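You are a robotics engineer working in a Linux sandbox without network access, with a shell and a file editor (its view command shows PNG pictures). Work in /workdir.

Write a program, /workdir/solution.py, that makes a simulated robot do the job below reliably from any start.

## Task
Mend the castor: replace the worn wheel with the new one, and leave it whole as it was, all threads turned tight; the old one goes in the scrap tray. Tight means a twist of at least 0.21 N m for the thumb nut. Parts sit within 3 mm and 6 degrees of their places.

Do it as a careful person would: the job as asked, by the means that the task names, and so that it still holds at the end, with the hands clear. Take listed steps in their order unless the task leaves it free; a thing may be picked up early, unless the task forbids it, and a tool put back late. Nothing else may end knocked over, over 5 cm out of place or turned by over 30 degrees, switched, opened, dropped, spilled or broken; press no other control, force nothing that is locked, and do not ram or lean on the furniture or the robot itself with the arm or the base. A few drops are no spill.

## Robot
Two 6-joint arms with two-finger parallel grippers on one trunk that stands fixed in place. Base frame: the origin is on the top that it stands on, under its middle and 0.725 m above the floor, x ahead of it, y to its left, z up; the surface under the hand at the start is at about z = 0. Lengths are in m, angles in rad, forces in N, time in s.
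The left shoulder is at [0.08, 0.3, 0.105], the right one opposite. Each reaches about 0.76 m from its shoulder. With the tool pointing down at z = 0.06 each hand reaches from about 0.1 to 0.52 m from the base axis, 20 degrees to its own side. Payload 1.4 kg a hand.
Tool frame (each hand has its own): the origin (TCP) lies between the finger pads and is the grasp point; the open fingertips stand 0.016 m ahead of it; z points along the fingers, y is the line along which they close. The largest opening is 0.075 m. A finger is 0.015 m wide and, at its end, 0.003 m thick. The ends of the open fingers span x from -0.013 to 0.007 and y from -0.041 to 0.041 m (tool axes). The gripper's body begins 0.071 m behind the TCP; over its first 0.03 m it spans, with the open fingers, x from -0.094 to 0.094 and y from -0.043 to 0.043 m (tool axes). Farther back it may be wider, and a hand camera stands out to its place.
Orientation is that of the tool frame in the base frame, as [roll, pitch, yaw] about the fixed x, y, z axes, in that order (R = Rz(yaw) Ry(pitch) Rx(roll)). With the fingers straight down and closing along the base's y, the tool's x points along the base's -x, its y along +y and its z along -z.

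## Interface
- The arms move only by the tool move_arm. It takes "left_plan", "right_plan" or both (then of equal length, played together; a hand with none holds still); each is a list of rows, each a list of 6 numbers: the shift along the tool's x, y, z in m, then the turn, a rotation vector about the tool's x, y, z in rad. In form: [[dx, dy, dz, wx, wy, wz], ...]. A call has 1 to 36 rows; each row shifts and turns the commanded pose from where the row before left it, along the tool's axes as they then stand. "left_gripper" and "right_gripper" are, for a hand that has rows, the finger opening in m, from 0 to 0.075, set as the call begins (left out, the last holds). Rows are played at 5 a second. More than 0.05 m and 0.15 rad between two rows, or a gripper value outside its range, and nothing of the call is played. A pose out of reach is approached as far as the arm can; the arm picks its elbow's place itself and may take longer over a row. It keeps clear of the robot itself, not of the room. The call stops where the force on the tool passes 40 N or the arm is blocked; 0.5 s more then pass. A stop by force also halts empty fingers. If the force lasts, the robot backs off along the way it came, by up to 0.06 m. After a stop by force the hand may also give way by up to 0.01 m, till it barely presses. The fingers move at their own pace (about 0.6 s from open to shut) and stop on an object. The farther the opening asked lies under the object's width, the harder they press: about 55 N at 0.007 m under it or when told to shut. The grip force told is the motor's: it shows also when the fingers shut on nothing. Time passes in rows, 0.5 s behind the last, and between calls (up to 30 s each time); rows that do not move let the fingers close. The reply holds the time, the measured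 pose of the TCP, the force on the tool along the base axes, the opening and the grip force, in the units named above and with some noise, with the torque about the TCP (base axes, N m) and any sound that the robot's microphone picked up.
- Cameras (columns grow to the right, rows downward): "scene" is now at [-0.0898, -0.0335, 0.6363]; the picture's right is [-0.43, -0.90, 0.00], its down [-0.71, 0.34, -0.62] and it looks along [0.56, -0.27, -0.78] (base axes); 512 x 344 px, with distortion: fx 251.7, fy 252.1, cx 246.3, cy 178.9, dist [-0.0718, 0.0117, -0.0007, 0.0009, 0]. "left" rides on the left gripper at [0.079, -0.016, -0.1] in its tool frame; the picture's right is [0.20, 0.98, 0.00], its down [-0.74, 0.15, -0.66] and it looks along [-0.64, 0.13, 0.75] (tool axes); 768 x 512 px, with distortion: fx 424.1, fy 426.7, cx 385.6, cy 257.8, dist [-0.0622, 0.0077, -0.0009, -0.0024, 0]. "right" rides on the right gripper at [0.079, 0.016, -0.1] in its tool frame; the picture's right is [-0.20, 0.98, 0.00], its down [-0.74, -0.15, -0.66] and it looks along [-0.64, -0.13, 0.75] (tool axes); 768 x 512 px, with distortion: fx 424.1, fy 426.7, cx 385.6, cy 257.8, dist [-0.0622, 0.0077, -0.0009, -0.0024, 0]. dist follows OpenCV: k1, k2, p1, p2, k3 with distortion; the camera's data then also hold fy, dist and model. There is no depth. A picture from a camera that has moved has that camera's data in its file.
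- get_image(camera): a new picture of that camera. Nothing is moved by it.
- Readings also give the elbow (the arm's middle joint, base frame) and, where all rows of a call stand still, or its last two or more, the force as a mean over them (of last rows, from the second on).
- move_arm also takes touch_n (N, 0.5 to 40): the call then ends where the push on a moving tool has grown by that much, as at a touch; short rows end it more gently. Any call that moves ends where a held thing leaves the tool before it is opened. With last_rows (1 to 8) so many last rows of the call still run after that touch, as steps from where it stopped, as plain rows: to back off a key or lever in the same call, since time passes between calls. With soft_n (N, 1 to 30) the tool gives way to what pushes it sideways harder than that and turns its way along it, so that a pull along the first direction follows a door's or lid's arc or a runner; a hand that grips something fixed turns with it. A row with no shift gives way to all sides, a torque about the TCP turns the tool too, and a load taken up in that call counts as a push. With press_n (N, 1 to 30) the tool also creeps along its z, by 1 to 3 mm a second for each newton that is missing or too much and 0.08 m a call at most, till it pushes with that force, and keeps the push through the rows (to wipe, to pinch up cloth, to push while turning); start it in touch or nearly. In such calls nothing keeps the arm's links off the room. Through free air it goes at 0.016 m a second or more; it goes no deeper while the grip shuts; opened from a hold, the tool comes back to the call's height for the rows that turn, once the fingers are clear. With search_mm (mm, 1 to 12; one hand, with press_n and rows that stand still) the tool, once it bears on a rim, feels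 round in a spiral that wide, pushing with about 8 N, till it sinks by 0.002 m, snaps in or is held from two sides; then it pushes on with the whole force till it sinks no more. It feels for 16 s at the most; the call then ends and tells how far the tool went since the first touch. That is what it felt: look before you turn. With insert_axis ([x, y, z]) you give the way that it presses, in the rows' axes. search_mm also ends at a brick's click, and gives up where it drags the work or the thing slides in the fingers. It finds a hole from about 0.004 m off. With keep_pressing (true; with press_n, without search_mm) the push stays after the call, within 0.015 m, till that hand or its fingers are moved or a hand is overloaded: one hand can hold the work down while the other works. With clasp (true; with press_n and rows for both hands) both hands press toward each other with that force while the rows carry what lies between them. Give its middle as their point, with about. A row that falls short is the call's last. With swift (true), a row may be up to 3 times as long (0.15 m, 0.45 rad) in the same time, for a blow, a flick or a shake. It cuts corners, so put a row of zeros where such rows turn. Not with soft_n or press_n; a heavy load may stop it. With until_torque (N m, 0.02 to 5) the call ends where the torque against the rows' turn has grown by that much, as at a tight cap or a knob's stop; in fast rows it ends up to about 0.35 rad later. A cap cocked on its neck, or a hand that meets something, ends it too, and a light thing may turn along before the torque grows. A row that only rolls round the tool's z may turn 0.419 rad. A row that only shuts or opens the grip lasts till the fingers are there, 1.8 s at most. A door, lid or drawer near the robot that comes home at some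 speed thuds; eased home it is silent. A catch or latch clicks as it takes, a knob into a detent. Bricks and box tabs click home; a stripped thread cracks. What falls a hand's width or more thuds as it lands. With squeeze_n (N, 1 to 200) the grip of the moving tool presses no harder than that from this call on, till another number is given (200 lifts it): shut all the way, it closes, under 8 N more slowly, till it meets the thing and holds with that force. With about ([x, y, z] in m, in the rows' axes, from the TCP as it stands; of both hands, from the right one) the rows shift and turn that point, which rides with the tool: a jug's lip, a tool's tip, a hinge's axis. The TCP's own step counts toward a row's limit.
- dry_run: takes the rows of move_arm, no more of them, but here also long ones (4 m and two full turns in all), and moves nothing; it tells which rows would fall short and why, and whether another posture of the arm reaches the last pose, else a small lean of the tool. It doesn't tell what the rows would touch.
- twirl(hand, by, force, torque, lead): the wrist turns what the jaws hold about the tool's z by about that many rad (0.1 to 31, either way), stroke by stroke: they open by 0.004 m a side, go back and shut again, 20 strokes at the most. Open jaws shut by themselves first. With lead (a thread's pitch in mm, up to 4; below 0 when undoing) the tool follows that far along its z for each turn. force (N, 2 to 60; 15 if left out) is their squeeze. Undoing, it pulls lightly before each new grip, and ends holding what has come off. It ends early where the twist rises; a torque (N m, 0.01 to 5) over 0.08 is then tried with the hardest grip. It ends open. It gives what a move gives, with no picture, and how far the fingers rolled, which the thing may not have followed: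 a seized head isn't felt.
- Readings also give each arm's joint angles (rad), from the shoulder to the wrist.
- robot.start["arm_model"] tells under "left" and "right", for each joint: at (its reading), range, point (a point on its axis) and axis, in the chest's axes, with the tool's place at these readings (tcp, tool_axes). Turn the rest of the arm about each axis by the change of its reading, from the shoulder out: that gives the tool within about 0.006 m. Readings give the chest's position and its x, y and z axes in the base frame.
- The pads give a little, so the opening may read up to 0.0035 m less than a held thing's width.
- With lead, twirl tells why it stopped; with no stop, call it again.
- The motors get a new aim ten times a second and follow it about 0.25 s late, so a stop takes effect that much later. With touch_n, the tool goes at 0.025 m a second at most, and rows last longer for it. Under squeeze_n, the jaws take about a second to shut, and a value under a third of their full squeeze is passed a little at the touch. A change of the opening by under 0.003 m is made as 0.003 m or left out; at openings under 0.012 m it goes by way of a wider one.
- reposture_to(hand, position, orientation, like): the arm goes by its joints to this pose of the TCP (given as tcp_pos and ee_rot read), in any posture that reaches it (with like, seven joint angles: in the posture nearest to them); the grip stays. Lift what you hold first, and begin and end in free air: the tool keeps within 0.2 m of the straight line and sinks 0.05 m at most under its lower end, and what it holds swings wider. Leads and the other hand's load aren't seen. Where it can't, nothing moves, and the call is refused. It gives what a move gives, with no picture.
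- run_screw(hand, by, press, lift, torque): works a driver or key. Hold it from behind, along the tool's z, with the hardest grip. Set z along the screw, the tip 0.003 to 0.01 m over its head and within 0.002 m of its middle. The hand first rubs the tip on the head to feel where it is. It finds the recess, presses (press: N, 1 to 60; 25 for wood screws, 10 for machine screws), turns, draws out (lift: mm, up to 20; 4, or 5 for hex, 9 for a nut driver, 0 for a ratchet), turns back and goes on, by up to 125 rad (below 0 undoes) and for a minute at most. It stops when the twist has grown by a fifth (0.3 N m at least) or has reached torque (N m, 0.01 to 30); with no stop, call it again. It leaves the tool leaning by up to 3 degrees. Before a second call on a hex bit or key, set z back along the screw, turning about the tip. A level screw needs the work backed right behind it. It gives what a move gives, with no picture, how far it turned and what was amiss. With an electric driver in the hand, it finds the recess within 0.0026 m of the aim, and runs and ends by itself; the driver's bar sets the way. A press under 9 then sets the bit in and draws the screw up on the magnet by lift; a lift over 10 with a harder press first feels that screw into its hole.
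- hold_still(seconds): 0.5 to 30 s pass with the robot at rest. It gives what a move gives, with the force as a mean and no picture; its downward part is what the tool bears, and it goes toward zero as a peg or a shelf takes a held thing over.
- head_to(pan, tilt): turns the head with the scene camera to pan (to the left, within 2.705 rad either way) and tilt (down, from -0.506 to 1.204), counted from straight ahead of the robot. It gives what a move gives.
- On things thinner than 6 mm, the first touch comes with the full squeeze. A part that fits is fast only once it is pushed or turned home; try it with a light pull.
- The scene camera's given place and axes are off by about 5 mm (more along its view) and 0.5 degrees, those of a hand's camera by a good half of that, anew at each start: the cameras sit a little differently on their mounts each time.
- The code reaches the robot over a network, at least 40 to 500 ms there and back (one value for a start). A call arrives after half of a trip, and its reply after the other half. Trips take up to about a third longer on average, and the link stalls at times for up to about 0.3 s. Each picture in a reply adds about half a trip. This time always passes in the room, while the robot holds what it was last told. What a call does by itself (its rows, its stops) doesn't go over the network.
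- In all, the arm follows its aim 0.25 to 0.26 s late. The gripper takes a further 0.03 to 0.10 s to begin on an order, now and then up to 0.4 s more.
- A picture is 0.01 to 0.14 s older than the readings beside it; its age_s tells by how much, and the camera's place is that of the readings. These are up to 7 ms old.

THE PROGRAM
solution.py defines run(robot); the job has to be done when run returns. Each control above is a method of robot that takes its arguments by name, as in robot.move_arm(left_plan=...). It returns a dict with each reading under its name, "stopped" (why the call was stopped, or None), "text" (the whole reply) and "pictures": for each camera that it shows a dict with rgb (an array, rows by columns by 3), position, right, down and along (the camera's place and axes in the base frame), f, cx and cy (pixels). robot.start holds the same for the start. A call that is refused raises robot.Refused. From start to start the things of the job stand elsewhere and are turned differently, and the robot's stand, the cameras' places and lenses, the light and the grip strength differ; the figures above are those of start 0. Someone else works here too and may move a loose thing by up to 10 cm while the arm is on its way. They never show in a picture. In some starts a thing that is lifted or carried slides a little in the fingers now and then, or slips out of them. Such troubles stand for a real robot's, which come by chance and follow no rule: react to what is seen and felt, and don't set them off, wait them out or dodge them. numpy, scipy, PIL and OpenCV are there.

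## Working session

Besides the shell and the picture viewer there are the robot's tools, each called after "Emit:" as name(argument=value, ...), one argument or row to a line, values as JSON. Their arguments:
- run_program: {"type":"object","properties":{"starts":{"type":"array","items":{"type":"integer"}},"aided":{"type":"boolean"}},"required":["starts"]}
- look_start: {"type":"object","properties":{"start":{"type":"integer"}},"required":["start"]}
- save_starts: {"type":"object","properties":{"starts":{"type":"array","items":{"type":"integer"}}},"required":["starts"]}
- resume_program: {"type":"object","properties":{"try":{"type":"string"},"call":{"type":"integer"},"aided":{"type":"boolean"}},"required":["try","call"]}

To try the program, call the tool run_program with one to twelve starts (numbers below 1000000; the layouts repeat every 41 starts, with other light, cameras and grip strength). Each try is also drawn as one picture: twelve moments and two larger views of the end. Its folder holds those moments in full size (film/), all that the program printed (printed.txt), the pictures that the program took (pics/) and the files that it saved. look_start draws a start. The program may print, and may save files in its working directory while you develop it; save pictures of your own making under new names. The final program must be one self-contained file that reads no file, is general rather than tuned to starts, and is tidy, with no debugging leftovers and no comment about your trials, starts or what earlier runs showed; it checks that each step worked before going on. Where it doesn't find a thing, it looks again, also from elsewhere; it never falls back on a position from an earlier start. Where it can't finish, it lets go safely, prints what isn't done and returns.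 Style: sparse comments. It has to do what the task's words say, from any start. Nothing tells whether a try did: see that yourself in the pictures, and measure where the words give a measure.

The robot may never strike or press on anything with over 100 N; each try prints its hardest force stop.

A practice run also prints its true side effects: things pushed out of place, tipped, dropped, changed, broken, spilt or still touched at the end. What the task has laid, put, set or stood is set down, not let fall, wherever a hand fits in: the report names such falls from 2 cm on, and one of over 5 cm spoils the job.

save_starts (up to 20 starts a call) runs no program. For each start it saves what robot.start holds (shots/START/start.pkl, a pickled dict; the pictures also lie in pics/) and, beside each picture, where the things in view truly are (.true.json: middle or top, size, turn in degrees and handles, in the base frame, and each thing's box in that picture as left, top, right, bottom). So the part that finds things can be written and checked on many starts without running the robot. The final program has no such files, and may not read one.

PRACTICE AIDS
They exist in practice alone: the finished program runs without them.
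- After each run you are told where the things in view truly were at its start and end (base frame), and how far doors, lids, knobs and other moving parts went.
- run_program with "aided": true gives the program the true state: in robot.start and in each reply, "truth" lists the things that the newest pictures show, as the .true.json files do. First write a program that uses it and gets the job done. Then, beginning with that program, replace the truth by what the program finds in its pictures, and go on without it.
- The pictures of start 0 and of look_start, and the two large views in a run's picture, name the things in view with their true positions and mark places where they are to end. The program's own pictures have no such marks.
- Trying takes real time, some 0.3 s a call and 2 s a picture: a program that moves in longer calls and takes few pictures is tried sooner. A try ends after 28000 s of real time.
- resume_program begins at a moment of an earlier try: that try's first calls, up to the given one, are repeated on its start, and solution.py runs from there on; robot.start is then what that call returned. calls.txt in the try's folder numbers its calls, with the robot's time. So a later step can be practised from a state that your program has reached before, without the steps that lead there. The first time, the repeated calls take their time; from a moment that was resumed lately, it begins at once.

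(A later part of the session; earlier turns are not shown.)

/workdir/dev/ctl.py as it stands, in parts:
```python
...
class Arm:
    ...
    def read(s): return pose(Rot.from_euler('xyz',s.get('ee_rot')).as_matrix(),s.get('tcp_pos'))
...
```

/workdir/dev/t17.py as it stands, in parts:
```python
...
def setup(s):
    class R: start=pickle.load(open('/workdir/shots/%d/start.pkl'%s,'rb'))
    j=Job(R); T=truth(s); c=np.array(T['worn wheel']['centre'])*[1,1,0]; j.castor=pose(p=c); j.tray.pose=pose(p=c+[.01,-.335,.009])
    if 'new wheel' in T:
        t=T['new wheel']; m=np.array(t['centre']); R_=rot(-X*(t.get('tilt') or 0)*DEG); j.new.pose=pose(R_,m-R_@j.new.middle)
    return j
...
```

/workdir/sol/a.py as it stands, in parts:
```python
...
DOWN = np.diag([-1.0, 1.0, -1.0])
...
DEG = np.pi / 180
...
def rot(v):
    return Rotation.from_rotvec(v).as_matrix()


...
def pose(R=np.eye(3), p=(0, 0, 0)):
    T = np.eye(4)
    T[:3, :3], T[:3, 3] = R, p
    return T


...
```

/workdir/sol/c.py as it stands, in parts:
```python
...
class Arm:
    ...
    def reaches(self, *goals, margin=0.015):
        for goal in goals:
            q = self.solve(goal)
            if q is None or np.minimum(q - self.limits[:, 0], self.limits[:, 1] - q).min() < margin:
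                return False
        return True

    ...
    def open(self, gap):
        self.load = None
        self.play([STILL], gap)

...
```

```bash
cd /workdir && sed -n 290,560p sol/e.py; cat dev/t17.py; cat dev/w.py; cat dev/cn.sh; ls runs | tail -12; nproc
```

```text
        view = self.look(arm)
        if not self.locate(view, part):
            self.trace(part, view)

    def park(self, arm):
        self.set_down(arm, self.parking(arm, arm.load, arm.load.offset))

    def thread_on(self, arm, low):
        """Bring the held part over its stud and lower it till it bears at this height."""
        part = arm.load
        P = self.on_stud(arm, part, part.offset, -0.01)
        if P is None:
            raise Trouble(f'the {part.name} sits badly in the fingers')
        self.travel(arm, arm.leaning(moved(P, Z * (part.free + 0.015 - P[2, 3])) @ inv(part.offset)))
        self.look(arm)
        self.lower(arm, P, part.free + 0.004, 0.002)
        for k, radius in enumerate([0, 0] + [0.0012] * 5 + [0.0024] * 5):
            self.look(arm)
            Q = moved(P, rot(Z * 2.5 * k) @ X * radius)
            stages = [(part.free - 0.004, 0.0018, True), (part.entry + 0.005, 0.004, True),
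                      (max(part.entry - 0.008, low - 0.002), 0.0018, True),
                      (low + 0.005, 0.006, False), (low - 0.012, 0.002, False)]
            for z, step, steer in stages:
                if z < arm.holding()[2, 3] - 0.001 and not self.lower(arm, Q if steer else P, z, step, steer):
                    break
            if arm.holding()[2, 3] < low + 0.003:
                return
            self.lift(arm, 0.007)
        raise Trouble(f'the {part.name} does not go on')

    def push_home(self, arm):
        """Press the held cap down on the axle."""
        P, rest = self.on_stud(arm, self.cap, self.cap.offset, -1), np.median(arm.descent, axis=0)[1]
        for z in np.arange(arm.holding()[2, 3] - 0.003, 0.1, -0.0015):
            stop = arm.go(arm.leaning(moved(P, Z * (z - P[2, 3])) @ inv(self.cap.offset)))
            if TRACE: print('     push %.1f' % (z * 1e3), rel(self, arm.holding()[:3, 3]), arm.sense('wrist_force'))
            if stop or arm.sense('wrist_force')[2] > min(rest + 28, 34):
                break

    def standing_proud(self, arm, part):
        """By how much a part stands over its seat. None if it is not seen on its stud."""
        view, fits = self.look(arm), []
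        screens = self.screens(view, part)
        for z in np.arange(part.seat[2], part.free, 0.004):
            fits.append(refine(view.pic, part.shape, view.T @ self.seat(part, z), screens, part.middle,
                               [0.0005, 0.0005, 0.004, 0.01, 0.01, 0.01], axes=view.T[:3, :3], widest=4))
        fit = part.fit = max(fits, key=lambda f: f.hits * f.score)
        if fit.score > 0.45:
            return (inv(view.T) @ fit.pose)[2, 3] - part.seat[2]

    def confirm(self, arm, part, proud, tolerance):
        seen = self.standing_proud(arm, part)
        if seen is None or abs(seen - proud) > tolerance:
            raise Trouble(f'the {part.name} is not in its place')

    # ---- threads

    def nut_grip(self, arm, nut, z, yaw):
        point = self.seat(nut, z)[:3, 3]
        return arm.leaning(standing(point, arm.azimuth(point) + yaw * DEG) @ inv(nut.hold(0)))

    def swing(self, arm, nut, end, pace, climb=0.0, **options):
        """Turn the hand about the nut's stud to this yaw, by pace a row, in degrees."""
        start = wrap(heading_of(arm.at()) - arm.azimuth(arm.at()[:3, 3])) / DEG
        z, shares = self.seat(nut)[2, 3], np.linspace(0, 1, int(abs(end - start) / pace) + 2)[1:]
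        path = [self.nut_grip(arm, nut, z + climb * k, start + (end - start) * k) for k in shares]
        if pace > 8:
            return arm.go(*path, turn=0.44, swift=True, **options)
        return arm.go(*path, turn=0.149, **options)

    def straddle(self, nut):
        """Bring the nearer hand down around a nut."""
        P = self.seat(nut)
        arm = min(self.arms, key=lambda a: apart(a.pivots[0], P[:3, 3]))
        self.travel(arm, self.nut_grip(arm, nut, P[2, 3] + 0.025, 0), nut.gap)
        for rise in (0.006, 0):
            self.look(arm)
            if not arm.settle(self.nut_grip(arm, nut, P[2, 3] + rise, 0), 0.001 + rise / 4):
                raise Trouble(f'the hand does not get down around the {nut.name}')
        return arm

    def regrip(self, arm, nut, yaw, squeeze):
        arm.must(self.swing(arm, nut, yaw, 21))
        arm.shut(squeeze)
        if abs(arm.sense('finger_gap') - nut.width + 0.001) > 0.004:
            raise Trouble(f'the fingers missed the {nut.name}')

    def unscrew(self, nut):
        arm = self.straddle(nut)
        for stroke in range(20):
            self.regrip(arm, nut, -SWING, 45 if nut.proud < 2 * CLIMB else nut.squeeze)
            arm.must(self.swing(arm, nut, SWING, 15 if stroke else 8, CLIMB))
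            nut.proud, free = min(nut.proud + CLIMB, THREAD), False
            if nut.proud >= THREAD:
                before = arm.at()[2, 3]
                arm.go(self.nut_grip(arm, nut, self.seat(nut)[2, 3] + 0.005, SWING), step=0.002)
                free = arm.at()[2, 3] - before > 0.0025
                if TRACE: state(arm, 'test %d %.1f' % (stroke, (arm.at()[2, 3] - before) * 1e3))
                arm.go(self.nut_grip(arm, nut, self.seat(nut)[2, 3], SWING), step=0.002)
            arm.open(nut.width + 0.012)
            if free:
                self.swing(arm, nut, 0, 21)
                return
        raise Trouble(f'the {nut.name} does not come loose')

    def screw(self, nut):
        arm = self.straddle(nut)
        for stroke in range(20):
            self.regrip(arm, nut, SWING, nut.squeeze)
            press = 0.002 if stroke < 2 else 0
            nut.proud -= press
            snug = self.swing(arm, nut, -SWING, 8, -CLIMB, until_torque=0.2)
            nut.proud = max(0, nut.proud + press - CLIMB)
            arm.open(nut.width + 0.012)
            if snug and self.tighten(arm, nut):
                nut.proud = 0
                self.swing(arm, nut, 0, 21)
                self.lift(arm, 0.025)
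                return self.confirm(arm, nut, 0, 0.0015)
        raise Trouble(f'the {nut.name} does not get tight')

    def tighten(self, arm, nut):
        self.regrip(arm, nut, 45, 50)
        stop = self.swing(arm, nut, -45, 2.6, until_torque=TIGHT)
        if TRACE: state(arm, 'tight yaw %.1f' % yaw(arm))
        arm.open(nut.width + 0.012)
        return bool(stop) and 'torque' in stop

    # ---- the steps

    def remove(self, part):
        if part in self.nuts and part.seated:
            self.unscrew(part)
        if part.seated or part.pose[2, 3] > 0.02:
            self.park(self.take(part))

    def scrapped(self):
        P = self.worn.pose
        return P is not None and apart(P[:3, 3], self.tray.pose[:3, 3]) < 0.03 and tilt(P) < 7 * DEG

    def scrap(self, wheel):
        self.find(self.tray)
        if not self.scrapped():
            arm = self.take(wheel)
            self.set_down(arm, self.in_tray(arm, wheel.offset), 0.035)
        if not self.scrapped():
            raise Trouble('the worn wheel does not lie in the scrap tray')

    def check(self, wheel):
        self.find(wheel)
        self.scrap(wheel)

    def mount(self, arm):
        part = arm.load
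        proud = THREAD if part in self.nuts else 0
        self.thread_on(arm, part.free - 0.004 if part is self.cap else part.seat[2] + proud)
        if part is self.cap:
            self.push_home(arm)
        part.seated, part.proud = True, proud
        self.let_go(arm)
        self.confirm(arm, part, proud, 0.002)

    def fit(self, part):
        if not part.seated or part.proud > 0.002 + THREAD * (part in self.nuts):
            arm = self.take(part)
            if self.on_stud(arm, part, part.offset, -0.01) is None:
                self.park(arm)
                arm = self.take(part)
            self.mount(arm)
        if part in self.nuts:
            self.screw(part)

    # ---- when something goes wrong

    def trace(self, part, view=None):
        """Find out where a lying part has got to."""
        if view is None or not self.search(view, part):
            self.find(part)

    def put_aside(self, arm):
        """Park the held part, or leave it on its stud if it sticks there."""
        part, P = arm.load, arm.holding()
        if apart(P[:3, 3], self.seat(part)[:3, 3]) < 0.008 and P[2, 3] < part.free and not self.pull_off(arm):
            part.seated, part.proud = True, max(0, arm.holding()[2, 3] - part.seat[2])
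            return self.let_go(arm)
        part.seated, part.proud = False, 0
        if part is self.worn and not self.new.seated and self.on_stud(arm, part, part.offset, 0) is not None:
            self.mount(arm)
        else:
            self.park(arm)

    def recover(self, part):
        """Get back to an empty hand and a known place of the part."""
        arm = self.busy or self.right
        if arm.load and not arm.lost():
            try:
                return self.put_aside(arm)
            except Slipped as trouble:
                print(f'{trouble}.')
        if arm.load:
            part.pose = standing(self.ground(arm.holding()[:3, 3]), 0)
        arm.open(max(part.gap, arm.sense('finger_gap')))
        self.lift(arm, 0.03)
        point = self.seat(part, 0.11)[:3, 3]
        self.travel(arm, self.raised(arm, arm.overlook(point, 0.07)))
        part.seated = False
        proud = self.standing_proud(arm, part)
        if proud is not None and not self.taken_by_other(part):
            part.seated, part.proud, part.pose = True, max(0, proud), None
        else:
            part.proud = 0
            self.find(part)

    def taken_by_other(self, part):
        return any(p.seated and p is not part and (p.seat == part.seat).all() for p in self.parts)

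    def persist(self, step, part):
        failed = False
        for _ in range(8):
            try:
                if failed:
                    self.recover(part)
                return step(part)
            except (Trouble, self.robot.Refused) as trouble:
                print(f'Trying again: {trouble}.')
                failed = True
        raise Trouble(f'the {part.name} failed too often')

    def mend(self):
        self.survey()
        while self.steps:
            self.persist(*self.steps[0])
            del self.steps[0]

    def withdraw(self):
        for arm in self.arms:
            try:
                if arm.load and not arm.lost():
                    self.put_aside(arm)
                elif self.busy is arm:
                    arm.open(0.075)
                self.rest(arm)
            except (Trouble, self.robot.Refused) as trouble:
                print(f'The {arm.name} arm stays where it is: {trouble}.')


def run(robot):
    job = Job(robot)
    try:
        job.mend()
        print('The castor has its new wheel, and the worn one is in the scrap tray.')
    except (Trouble, robot.Refused) as trouble:
        left = ', '.join(f'{step.__name__} the {part.name}' for step, part in job.steps)
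        print(f'Stopped: {trouble}. Not done: {left}.')
    job.withdraw()
import pickle,glob,sys,json,time
exec(''.join(open('/workdir/sol/%s.py'%k).read() for k in 'abcde'))
np.set_printoptions(suppress=True,linewidth=200)
def truth(s):
    T={}
    for f in glob.glob('/workdir/shots/%d/pics/*.true.json'%s):
        d=json.load(open(f))
        for t in (d if isinstance(d,list) else d['things']): T[t['name']]=t
    return T
def setup(s):
    class R: start=pickle.load(open('/workdir/shots/%d/start.pkl'%s,'rb'))
    j=Job(R); T=truth(s); c=np.array(T['worn wheel']['centre'])*[1,1,0]; j.castor=pose(p=c); j.tray.pose=pose(p=c+[.01,-.335,.009])
    if 'new wheel' in T:
        t=T['new wheel']; m=np.array(t['centre']); R_=rot(-X*(t.get('tilt') or 0)*DEG); j.new.pose=pose(R_,m-R_@j.new.middle)
    return j
if __name__=='__main__':
  for s in map(int,sys.argv[1:]):
    j=setup(s); out=['%d (%.2f,%.3f) new %s |'%(s,*j.castor[:2,3],None if j.new.pose is None else np.round((j.new.pose-j.castor)[:2,3]*1e3))]; t0=time.time()
    try:
        for p in(j.cap,j.axle_nut,j.rear_nut,j.plate,j.spacer,j.worn):
            if p in j.nuts: p.proud=THREAD
            a,o,Q=j.plan(p); p.seated=False; p.proud=0
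            p.pose=j.in_tray(a,o) if p is j.worn else j.parking(a,p,o)
            out.append('%s:%s%d%s'%(p.name[:2],a.name[0],round(tilt(o)/DEG),'' if p is j.worn else '(%d,%d)'%tuple((p.pose-j.castor)[:2,3]*1e3)))
        out.append('|')
        for p in(j.new,j.spacer,j.plate,j.rear_nut,j.axle_nut,j.cap):
            for rep in range(2):
                a,o,Q=j.plan(p); out.append('%s:%s%d'%(p.name[:2],a.name[0],round(tilt(o)/DEG)))
                if j.on_stud(a,p,o,-.01) is not None: break
                p.pose=None; p.pose=j.parking(a,p,o); out.append('RELAY(%d,%d)'%tuple((p.pose-j.castor)[:2,3]*1e3))
            p.seated=True; p.pose=None
    except Trouble as e: out.append('FAIL %s'%e)
    print(*out,'%.0fs'%(time.time()-t0),flush=True)
# w.py run cols scale [box x0,y0,x1,y1|-] draw(0/1) idx...
import pickle,glob,sys
exec(''.join(open('/workdir/sol/%s.py'%k).read() for k in 'abcde'))
class R: start=pickle.load(open('/workdir/shots/0/start.pkl','rb')); Refused=KeyError
J=Job(R); BY={p.name:p for p in J.parts}
def draw(pic,items,screens=(),sc=1,box=None):
    im=cv2.resize(pic.rgb[:,:,::-1],None,fx=sc,fy=sc,interpolation=cv2.INTER_CUBIC if sc>=1 else cv2.INTER_AREA)
    for k,(sh,T) in enumerate(items):
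        i=visible(pic,sh,T,[o for o in screens if o[0] is not sh]); P=sh.seen(T)[0][i]
        for u in (pic.project(P)+.5)*sc-.5: cv2.circle(im,tuple(np.round(u*8).astype(int)),6,[(0,255,255),(255,0,255),(255,255,0),(0,255,0)][min(k,3)],-1,cv2.LINE_AA,3)
    if pic.size[0]>600: im=im[::-1,::-1]
    else: im=cv2.copyMakeBorder(im,0,int(512*sc)-im.shape[0]+1,0,int(768*sc)-im.shape[1]+1,0)[:round(512*sc),:round(768*sc)]
    if box: im=im[int(box[1]*sc):int(box[3]*sc),int(box[0]*sc):int(box[2]*sc)]
    return im.copy()
def rundir(r):
    r=str(r).split('_'); return sorted(glob.glob('/workdir/runs/%03d_start%s'%(int(r[0]),r[1] if len(r)>1 else '*')))[0]
def dump(run,k):
    d=pickle.load(open('%s/p%03d.pkl'%(rundir(run),int(k)),'rb')); pic=Picture(d['pic']); scr=[]
    for n,(s,T) in d['parts'].items(): BY[n].seated=s; BY[n].pose=T
    if d.get('M') is not None: scr=[(hand_shape(d['gap']),d['M'],.0015)]
    if d['load']: scr.append((BY[d['load'][0]].shape,d['M']@d['load'][1],.002))
    for n,v in d.get('seats',{}).items(): BY[n].seat=v
    J.tray.pose=d.get('tray'); J.castor=d['castor']; return d,pic,scr
if __name__=='__main__':
    run,cols,sc=sys.argv[1],int(sys.argv[2]),float(sys.argv[3]); box=None if sys.argv[4]=='-' else list(map(int,sys.argv[4].split(','))); ims=[]
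    for k in sys.argv[6:]:
        d,pic,scr=dump(*(k.split(':') if ':' in k else (run,k))); items=[]
        if int(sys.argv[5]):
            items=[(J.assembly(),d['T']@d['castor'])]+[s[:2] for s in scr[1:]]+[(p.shape,d['T']@p.pose) for p in J.parts+[J.tray] if not p.seated and p.pose is not None and not(d['load'] and d['load'][0]==p.name)]
        im=draw(pic,items,scr,sc,box); cv2.putText(im,k,(3,16),0,.6,(0,255,255),2); ims.append(im)
    while len(ims)%cols: ims.append(ims[0]*0)
    cv2.imwrite('/workdir/pics/m.png',np.vstack([np.hstack(ims[k:k+cols]) for k in range(0,len(ims),cols)]))
#!/bin/bash
# list call numbers of saved states
d=$(ls -d /workdir/runs/$(printf %03d $1)_* | head -1)
grep SAVED $d/printed.txt | while read a n t; do python3 - $d $n $t <<'P'
import sys
d,n,t=sys.argv[1:]; L=[l.split() for l in open(d+'/calls.txt') if l[0].isdigit() or l.strip()[0].isdigit()]
k=[i for i,l in enumerate(L) if l[3]!='get_image' and float(l[1])<=float(t)+.051][-1]; print(d.split('/')[-1],n,t,'call',L[k][0])
P
done
022_start3
023_start3
024_start3
025_start1
025_start24
025_start6
026_start38
027_start1
027_start24
027_start38
027_start6
028_start3
2
```

```bash
cd /workdir && tail -32 runs/027_start6/printed.txt | cut -c1-220; tail -22 runs/027_start6/calls.txt | cut -c1-200; grep -h "heard" runs/02[3-7]*/printed.txt | sort | uniq -c; tail -25 runs/027_start1/printed.txt | cut -c1-200
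```

```text
     truth thumb nut [  0.  -1. 111.] 78.0 0
STEP 11 fit cap t1077 real 894 cpu 88
SAVED s11 1077.0
PLAN cap left lean 6.0 at [-18.7 121.4   8.5] yaw 0.0
L88 l t1082 sc 0.73/105 inn [-0.2 -0.6 -0.2] 0.2 tcp [-21.3 122.1  50.6]
  loc   cap 0.92/43 at [-18.  121.9   7.8] tilt [ 0.2 -0.3] hd -83.4
L89 l t1084 sc 0.73/51 inn [-0.5 -0.1  0.3] 0.1 tcp [-19.5 122.8  32.2]
  loc   cap 0.78/36 at [-18.6 121.6   7.7] tilt [ 0.1 -0.3] hd -83.0
L90 l t1087 sc 0.73/47 inn [ 0.1 -0.5  0.1] 0.2 tcp [-20.9 121.2  25.1]
  loc   cap 0.72/33 at [-19.  120.3   8.5] tilt [-0.5 -0.5] hd -83.1
  picked gap 16.8 off [-0.8 -0.6 16.5]
L91 l t1090 sc 0.65/49 inn [ 0.2 -0.4  0.3] 0.1 tcp [-20.9 121.4  25.1] | cap 0.71/16 off [-0.8 -0.1 16.2] at [-18.6 120.4   9. ] tilt [-0.5  0. ]
  lift None -> [-18.4 120.4  27.2] F [-0.6 -0.8 -2.7]
L92 l t1096 sc 0.59/494 inn [0.5 0.1 0.3] 0.3 tcp [ -1.8   2.1 159.9] | cap 0.88/21 off [-2.5  0.4 19.1] at [  1.7  -0.5 141.1] tilt [ 1.8 -1.7]
  lower True -> [ -0.3  -0.5 131.2] F [ 3.2 -2.1  1.3]
L93 l t1101 sc 0.61/491 inn [0.7 1.  0.4] 0.3 tcp [ -3.6   3.6 150.2] | cap 0.82/18 off [-2.6  0.4 19.2] at [  0.4   0.4 131.5] tilt [0.1 0. ]
  lower True -> [  0.4   0.2 125.2] F [ 2.6 -2.9  6.5]
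  lower True -> [ -0.1  -0.3 125. ] F [ 2.6 -1.7  9.2]
  lower False -> [  0.7   0.6 124.7] F [ 2.1 -2.3 11.3]
  lift None -> [ -1.1   1.9 160.6] F [-3.6  2.2 -1.9]
L94 l t1126 sc 0.58/480 inn [-0.7  0.   0.1] 0.1 tcp [ -1.8   1.9 160.7]
  proud cap 1.3 0.81/37
     truth yellow axle cap [  0.  -1. 127.] -145.0 0
STEP 12 check worn wheel t1126 real 940 cpu 92
SAVED s12 1126.1
L95 r t1132 sc 0.58/98 inn [ 1.4 -0.2 -0.7] 0.7 tcp [ -28.  -343.   177.7]
  loc   worn wheel 0.83/471 at [   4.2 -338.4    9.1] tilt [0.3 0.1] hd 15.0
L96 r t1134 sc 0.57/96 inn [ 0.6 -1.2  0.1] 0.4 tcp [ -26.  -343.1  178.9]
  loc   scrap tray 0.96/91 at [   4.3 -336.4    1.5] tilt [0.1 0.3] hd 89.7
     truth new wheel [ 1. -1. 59.] 2.0 0
     truth worn wheel [  10. -337.   35.] -147.0 0
The castor has its new wheel, and the worn one is in the scrap tray.
725 1115.5 s move_arm
726 1116.3 s move_arm
727 1117.1 s move_arm
728 1117.9 s move_arm
729 1118.8 s move_arm
730 1119.6 s move_arm
731 1120.4 s move_arm
732 1121.3 s move_arm
733 1122.1 s move_arm
734 1124.0 s move_arm
735 1126.1 s move_arm
736 1126.2 s get_image
737 1129.2 s move_arm
738 1130.0 s move_arm
739 1131.6 s move_arm
740 1132.4 s move_arm
741 1132.5 s get_image
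742 1134.0 s move_arm
743 1134.1 s get_image
744 1135.9 s move_arm
745 1137.3 s move_arm
746 1138.2 s move_arm
      7    ! None ['heard: pop']
      2    ! None ['heard: snap']
L94 l t1340 sc 0.79/47 inn [-0.2 -0.1  0.4] 0.2 tcp [-20.9 119.7  25. ]
  loc   cap 0.87/40 at [-19.1 119.5   6.9] tilt [-0.3  0. ] hd -67.7
  picked gap 17.1 off [ 0.8 -0.3 17.6]
L95 l t1343 sc 0.78/48 inn [0.  0.5 0.2] 0.2 tcp [-20.1 120.5  24.7] | cap 0.93/23 off [ 0.3  0.  17. ] at [-18.6 120.3   7.7] tilt [-0.2  0.1]
  lift None -> [-19.4 119.5  27.1] F [ 1.  -0.2 -1. ]
L96 l t1352 sc 0.73/591 inn [-0.3 -0.2 -0.1] 0.2 tcp [ -1.9   1.8 159. ] | cap 0.80/19 off [-0.1  0.  17.7] at [ -0.7   0.4 141.3] tilt [ 0.5 -0.9]
  lower True -> [  0.1   0.3 130.7] F [ 2.9 -4.1  1.5]
L97 l t1359 sc 0.73/560 inn [0.2 0.3 0.2] 0.1 tcp [ -0.9   2.2 148.5] | cap 0.85/20 off [-0.3  0.1 18. ] at [  0.6   0.4 130.6] tilt [ 0.  -0.3]
  lower True -> [  0.2  -0.3 123.2] F [ 2.3 -4.6  1.4]
  lower True -> [ -0.2  -0.5 121.8] F [ 2.6 -4.5  2.4]
  lower False -> [ -0.6  -0.8 118.8] F [ 2.9 -3.5  9.8]
   ! None ['heard: snap']
  lift None -> [ -4.    0.5 155.1] F [-2.9  4.8 -3. ]
L98 l t1387 sc 0.73/584 inn [0.5 0.5 0.4] 0.1 tcp [ -3.5   0.9 155.5]
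  proud cap 0.0 0.89/41
     truth yellow axle cap [  0.  -1. 126.] -151.0 0
STEP 12 check worn wheel t1387 real 1090 cpu 105
SAVED s12 1387.3
L99 r t1396 sc 0.84/126 inn [ 0.7  0.3 -0.5] 0.4 tcp [ -57.  -341.7  174.3]
  loc   worn wheel 0.85/439 at [   9.5 -340.7   10.8] tilt [0.5 0.3] hd 3.3
L100 r t1399 sc 0.83/126 inn [0.  0.2 0.2] 0.2 tcp [ -57.2 -341.2  175.1]
  loc   scrap tray 0.86/91 at [  14.7 -335.7    3.5] tilt [-1.3  0.2] hd 90.5
     truth new wheel [ 0.  0. 59.] 141.0 0
     truth worn wheel [   8. -341.   35.] -150.0 0
The castor has its new wheel, and the worn one is in the scrap tray.
```

```bash
cd /workdir && grep -n -B12 -A3 "cannot reach" runs/027_start38/printed.txt | cut -c1-200 | head -70; grep -n -B8 -A5 "missed the rear" runs/027_start6/printed.txt | cut -c1-220
```

```text
291-  loc   new wheel 0.52/217 at [ -4.7 308.9   8. ] tilt [ 2.2 -0.6] hd 80.6
292-  search   new wheel 0.50/212 at [ -4.2 308.6   6.7] tilt [2.2 0.9] hd 92.3
293-L93 l t1152 sc 0.83/127 inn [ 0.6  0.4 -0.9] 0.7 tcp [-84.5 331.4 169. ]
294-  loc   new wheel NOT FOUND
295-L94 l t1155 sc 0.97/50 inn [-0.6  1.  -0.2] 0.9 tcp [ -4.  410.2 178.1]
296-  loc   new wheel NOT FOUND
297-  search   new wheel NOT FOUND
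298-L95 l t1164 sc 0.75/169 inn [-1.5  2.8 -1. ] 1.2 tcp [-118.2  264.5  174.9]
299-  loc   new wheel NOT FOUND
300-  search   new wheel 0.45/87 at [ 128.3 -117.6    8.9] tilt [ 11.6 -16.6] hd 87.1
301-L96 r t1178 sc 0.95/107 inn [0.2 0.  0.2] 0.1 tcp [  83.2 -132.4  179.3]
302-  loc   new wheel NOT FOUND
303:Trying again: the left arm cannot reach [0.17 0.42 0.18].
304-RECOVER new wheel
305-SAVED r97 1177.9
306-     truth new wheel [ -6. 304.  31.] 92.0 0
--
350-  search   new wheel NOT FOUND
351-L111 l t1306 sc 0.89/100 inn [-0.1  1.9 -1. ] 0.5 tcp [  2.8 295.9 178.5]
352-  loc   new wheel 0.51/218 at [ -5.  308.6   7.9] tilt [ 2.5 -0.5] hd 77.0
353-  search   new wheel 0.51/216 at [ -5.1 308.6   8.2] tilt [ 2.5 -0.6] hd 88.6
354-L112 l t1315 sc 0.86/122 inn [ 0.3  0.3 -0.8] 0.8 tcp [-79.1 331.8 171.2]
355-  loc   new wheel NOT FOUND
356-L113 l t1318 sc 0.97/49 inn [-0.6  0.8 -0.2] 0.9 tcp [ -4.6 409.2 178.2]
357-  loc   new wheel NOT FOUND
358-  search   new wheel NOT FOUND
359-L114 l t1327 sc 0.77/165 inn [-2.2  3.  -1.7] 1.4 tcp [-118.4  263.9  173.9]
360-  loc   new wheel NOT FOUND
361-  search   new wheel NOT FOUND
362:Trying again: the left arm cannot reach [0.17 0.42 0.18].
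363-RECOVER new wheel
364-SAVED r115 1326.9
365-     truth new wheel [ -6. 304.  31.] 92.0 0
366-     truth worn wheel [   9. -336.   35.] -170.0 0
367-  lift None -> [-120.9  266.6  201.8] F [0.4 0.2 1.5]
368-L115 l t1340 sc 0.69/324 inn [-0.2 -5.5 -3.6] 0.5 tcp [ -7.    7.8 175. ]
369-  proud new wheel None 0.18/77
370-L116 l t1346 sc 0.84/134 inn [ 0.6  0.6 -0.7] 0.7 tcp [-89.2 333.4 167.4]
371-  loc   new wheel NOT FOUND
372-  search   new wheel NOT FOUND
373-L117 l t1354 sc 0.88/103 inn [ 0.   1.7 -1. ] 0.5 tcp [  0.9 296.7 178.1]
374-  loc   new wheel 0.50/210 at [ -4.3 308.9   8.3] tilt [ 2.2 -0.9] hd 94.0
375-  search   new wheel 0.49/205 at [ -4.3 308.8   8.3] tilt [ 2.2 -0.8] hd 95.2
376:Trying again: the left arm cannot reach [0.21 0.25 0.18].
377-RECOVER new wheel
378-SAVED r118 1354.2
379-     truth new wheel [ -6. 304.  31.] 92.0 0
380-     truth worn wheel [   9. -336.   35.] -170.0 0
381-  lift None -> [ -2.8 296.7 207. ] F [1.  0.5 2.1]
382-L118 l t1368 sc 0.71/343 inn [-2.9 -4.  -3.1] 0.5 tcp [-12.3  10.4 175.2]
383-  proud new wheel None 0.17/77
384:Trying again: the left arm cannot reach [0.21 0.25 0.18].
385-RECOVER new wheel
386-SAVED r119 1368.1
387-     truth new wheel [ -6. 304.  31.] 92.0 0
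388-     truth worn wheel [   9. -336.   35.] -170.0 0
389-  lift None -> [-13.4  10.8 204.3] F [-0.7  1.8 -3. ]
390-L119 l t1373 sc 0.70/336 inn [-0.8  0.  -0.3] 0.3 tcp [ -8.2  14.2 179.4]
391-  proud new wheel None 0.19/81
392:Trying again: the left arm cannot reach [0.21 0.25 0.18].
393-RECOVER new wheel
394-SAVED r120 1373.4
395-     truth new wheel [ -6. 304.  31.] 92.0 0
396-     truth worn wheel [   9. -336.   35.] -170.0 0
397-  lift None -> [ -9.6  15.4 207.4] F [ 0.8 -2.2 -0.1]
398-L120 l t1379 sc 0.71/341 inn [ 0.2 -0.5  0. ] 0.1 tcp [ -6.9  13.4 178. ]
399-  proud new wheel None 0.18/80
400:Trying again: the left arm cannot reach [0.21 0.25 0.18].
401-Stopped: the new wheel failed too often. Not done: fit the new wheel, fit the spacer, fit the side plate, fit the rear nut, fit the axle nut, fit the cap, check the worn wheel.
206-  lower True -> [ -1.  -88.3 110.9] F [2.6 5.9 2.3]
207-  lower False -> [ -1.1 -88.  110.1] F [2.8 3.6 9.3]
208-  lift None -> [ -1.4 -88.  152.2] F [-2.8 -3.2 -2.8]
209-L71 r t727 sc 0.64/470 inn [0.3 0.4 0.9] 0.2 tcp [ -1.1 -87.6 153.1]
210-  proud rear nut 7.4 0.61/68
211-L72 r t728 sc 0.64/480 inn [0.5 0.5 0.3] 0.2 tcp [ -0.4 -87.  154.2]
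212-L73 r t730 sc 0.63/459 inn [1.  0.6 0.1] 0.3 tcp [  0.2 -87.3 135.2]
213-   ! stopped in row 15 (right hand): the torque grew by the amount asked; the commanded pose is now the measured one []
214:Trying again: the fingers missed the rear nut.
215-RECOVER rear nut
216-SAVED r74 861.5
217-     truth thumb nut [  0. -88. 118.] 54.0 0
218-     truth thumb nut [-146.   41.    7.] 81.0 0
219-  lift None -> [  0.9 -86.6 148.5] F [-0.7 -1.7 -1.9]
```

```bash
cd /workdir && python3 dev/w.py 27_6 3 3 280,150,480,330 0 91 92 93 && cp pics/m.png pics/m1.png && python3 dev/w.py 27_6 3 3 280,150,480,330 1 91 92 93 && python3 -c "
import cv2,numpy as np
cv2.imwrite('pics/m.png',np.vstack([cv2.imread('pics/m1.png'),cv2.imread('pics/m.png')]))"
```

```text
(no output)
```

View /workdir/pics/m.png

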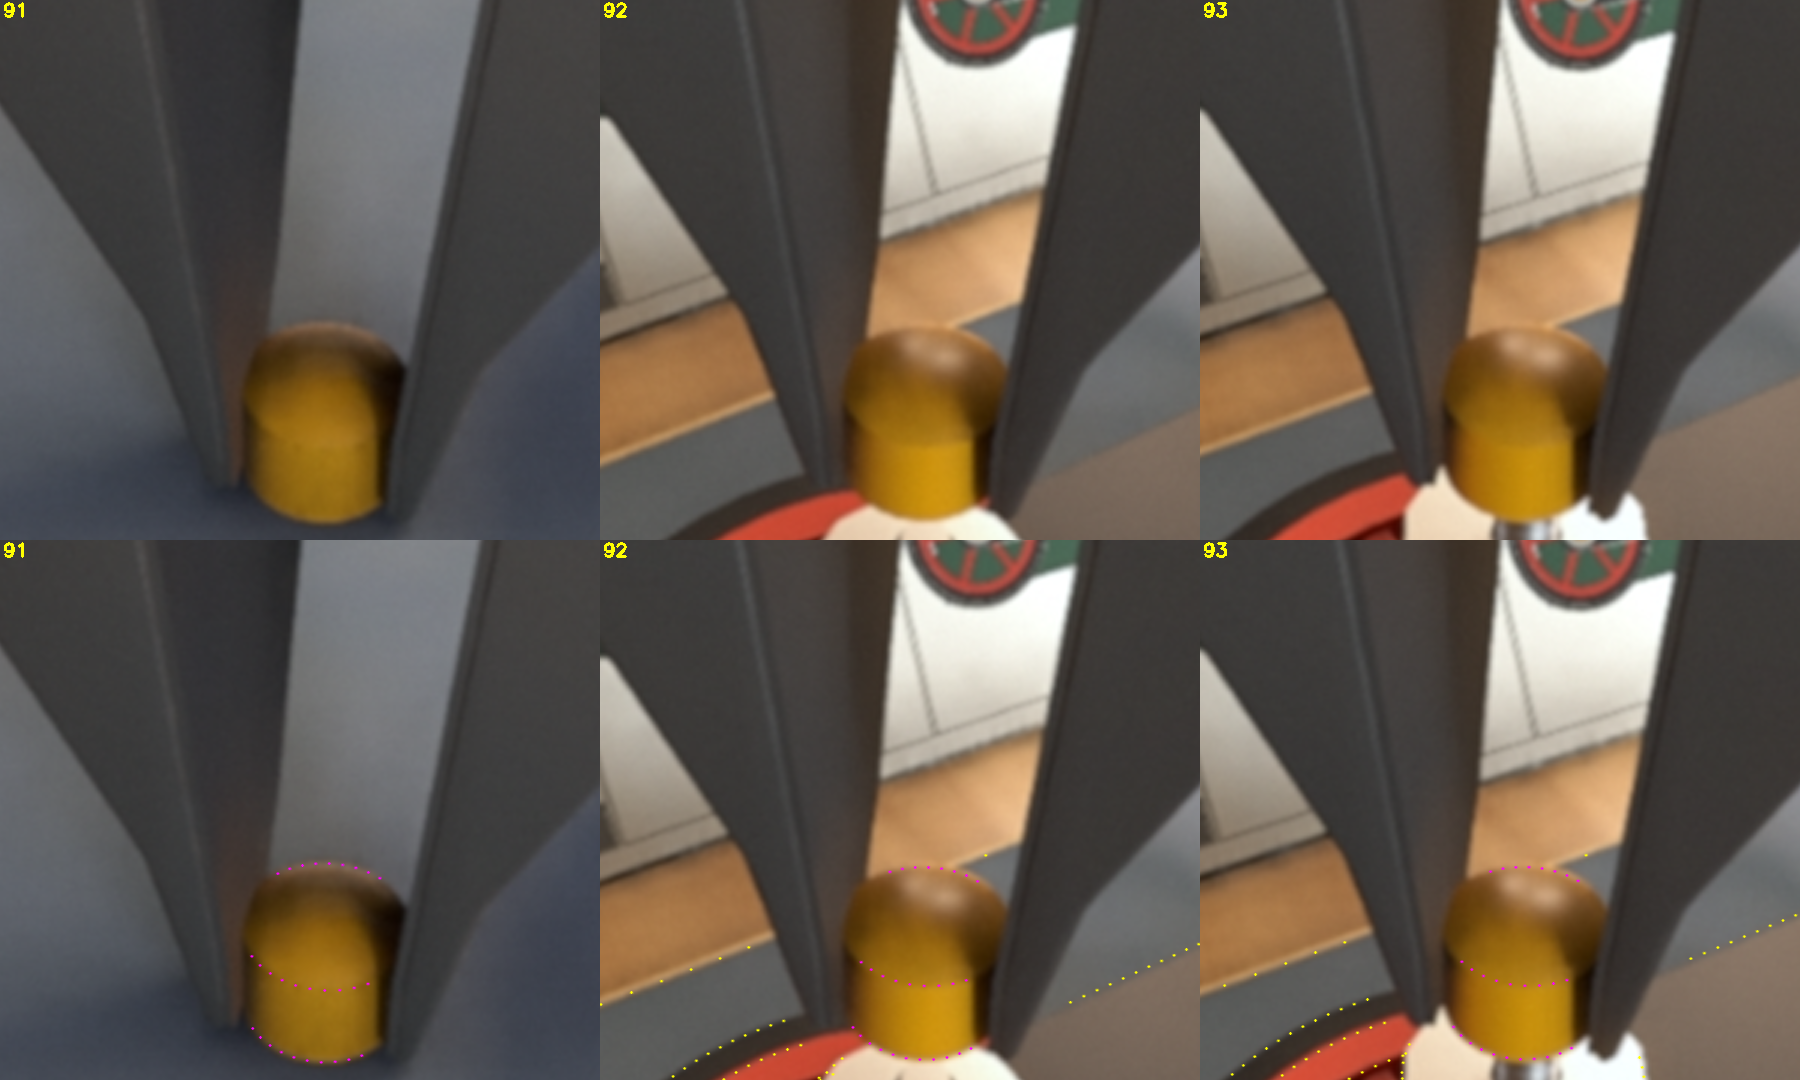

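```bash
cd /workdir && cat > dev/t19.py <<'E'
import sys; sys.argv=sys.argv[:1]
exec(open('/workdir/dev/t17.py').read().split("if __name__")[0])
j=setup(38); a=j.left; print(a.pivots[0],np.degrees(a.limits).round())
for z in (.02,.06,.12,.15,.18,.2,.22,.25):
    row=[]
    for r in (.1,.12,.14,.16,.18,.2,.25,.3,.35,.4,.45,.5,.55):
        p=a.pivots[0]*[1,1,0]+[r,0,z]; ok=[l for l in range(-40,61,2) if a.reaches(pose(rot(-Y*l*DEG)@DOWN,p))]
        row.append('%3d..%-3d'%(ok[0],ok[-1]) if ok else '   --   ')
    print('z%.2f'%z,*row)
E
python3 dev/t19.py; sed -n 219,232p runs/027_start6/printed.txt | cut -c1-200; awk '$2>845 && $2<865' runs/027_start6/calls.txt
```

```text
[0.0601 0.3001 0.0641] [[-148.  173.]
 [ -88.  118.]
 [   2.  175.]
 [ -88.   88.]
 [   2.  178.]
 [-118.  118.]]
z0.02 -40..38  -40..42  -40..48  -40..52  -40..54  -40..54  -36..58  -28..60  -20..60  -10..60   -2..60    8..60   20..60 
z0.06 -40..44  -40..48  -40..52  -40..56  -38..60  -36..60  -28..60  -20..60  -14..60   -6..60    2..60   12..60   24..60 
z0.12 -16..52  -18..56  -18..60  -18..60  -18..60  -16..60  -14..60   -8..60   -4..60    2..60   10..60   18..60   30..60 
z0.15   4..58   -2..60   -4..60   -6..60   -6..60   -6..60   -6..60   -2..60    2..60    8..60   14..60   22..60   34..60 
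z0.18  18..60   12..60    8..60    6..60    4..60    2..60    2..60    4..60    8..60   12..60   18..60   28..60   38..60 
z0.20  24..60   20..60   14..60   12..60   10..60    8..60    8..60    8..60   12..60   16..60   22..60   30..60   40..60 
z0.22  30..60   26..60   22..60   18..60   16..60   14..60   12..60   14..60   16..60   20..60   26..60   34..60   42..60 
z0.25  38..60   34..60   30..60   26..60   24..60   22..60   20..60   20..60   22..60   26..60   30..60   38..60   48..60 
  lift None -> [  0.9 -86.6 148.5] F [-0.7 -1.7 -1.9]
L74 r t868 sc 0.63/456 inn [-2.4  0.4 -0.2] 0.4 tcp [-10.1 -95.4 177.8]
  proud rear nut 0.0 0.81/54
     truth thumb nut [  0. -89. 111.] 42.0 0
     truth thumb nut [-146.   40.    7.] 81.0 0
L75 r t870 sc 0.61/460 inn [ 1.1 -0.7  0.5] 0.1 tcp [ -1.8 -89.  146.6]
L76 r t872 sc 0.61/443 inn [ 0.7 -1.  -1. ] 0.1 tcp [ -1.  -89.7 126.8]
   ! stopped in row 2 (right hand): the torque grew by the amount asked; the commanded pose is now the measured one []
   ! stopped in row 5 (right hand): the torque grew by the amount asked; the commanded pose is now the measured one []
  lift None -> [ -1.1 -86.9 145. ] F [1.8 2.5 1.1]
L77 r t889 sc 0.60/455 inn [0.5 0.1 0.4] 0.1 tcp [ -0.6 -86.7 145.4]
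  proud rear nut -0.1 0.66/43
     truth thumb nut [  0. -89. 111.] 34.0 0
     truth thumb nut [-146.   40.    7.] 81.0 0
559 848.2 s move_arm
560 849.2 s move_arm
561 852.0 s move_arm
562 853.6 s move_arm
563 858.0 s move_arm
564 859.0 s move_arm
565 860.3 s move_arm
566 861.5 s move_arm
567 862.5 s move_arm
568 864.6 s move_arm
```

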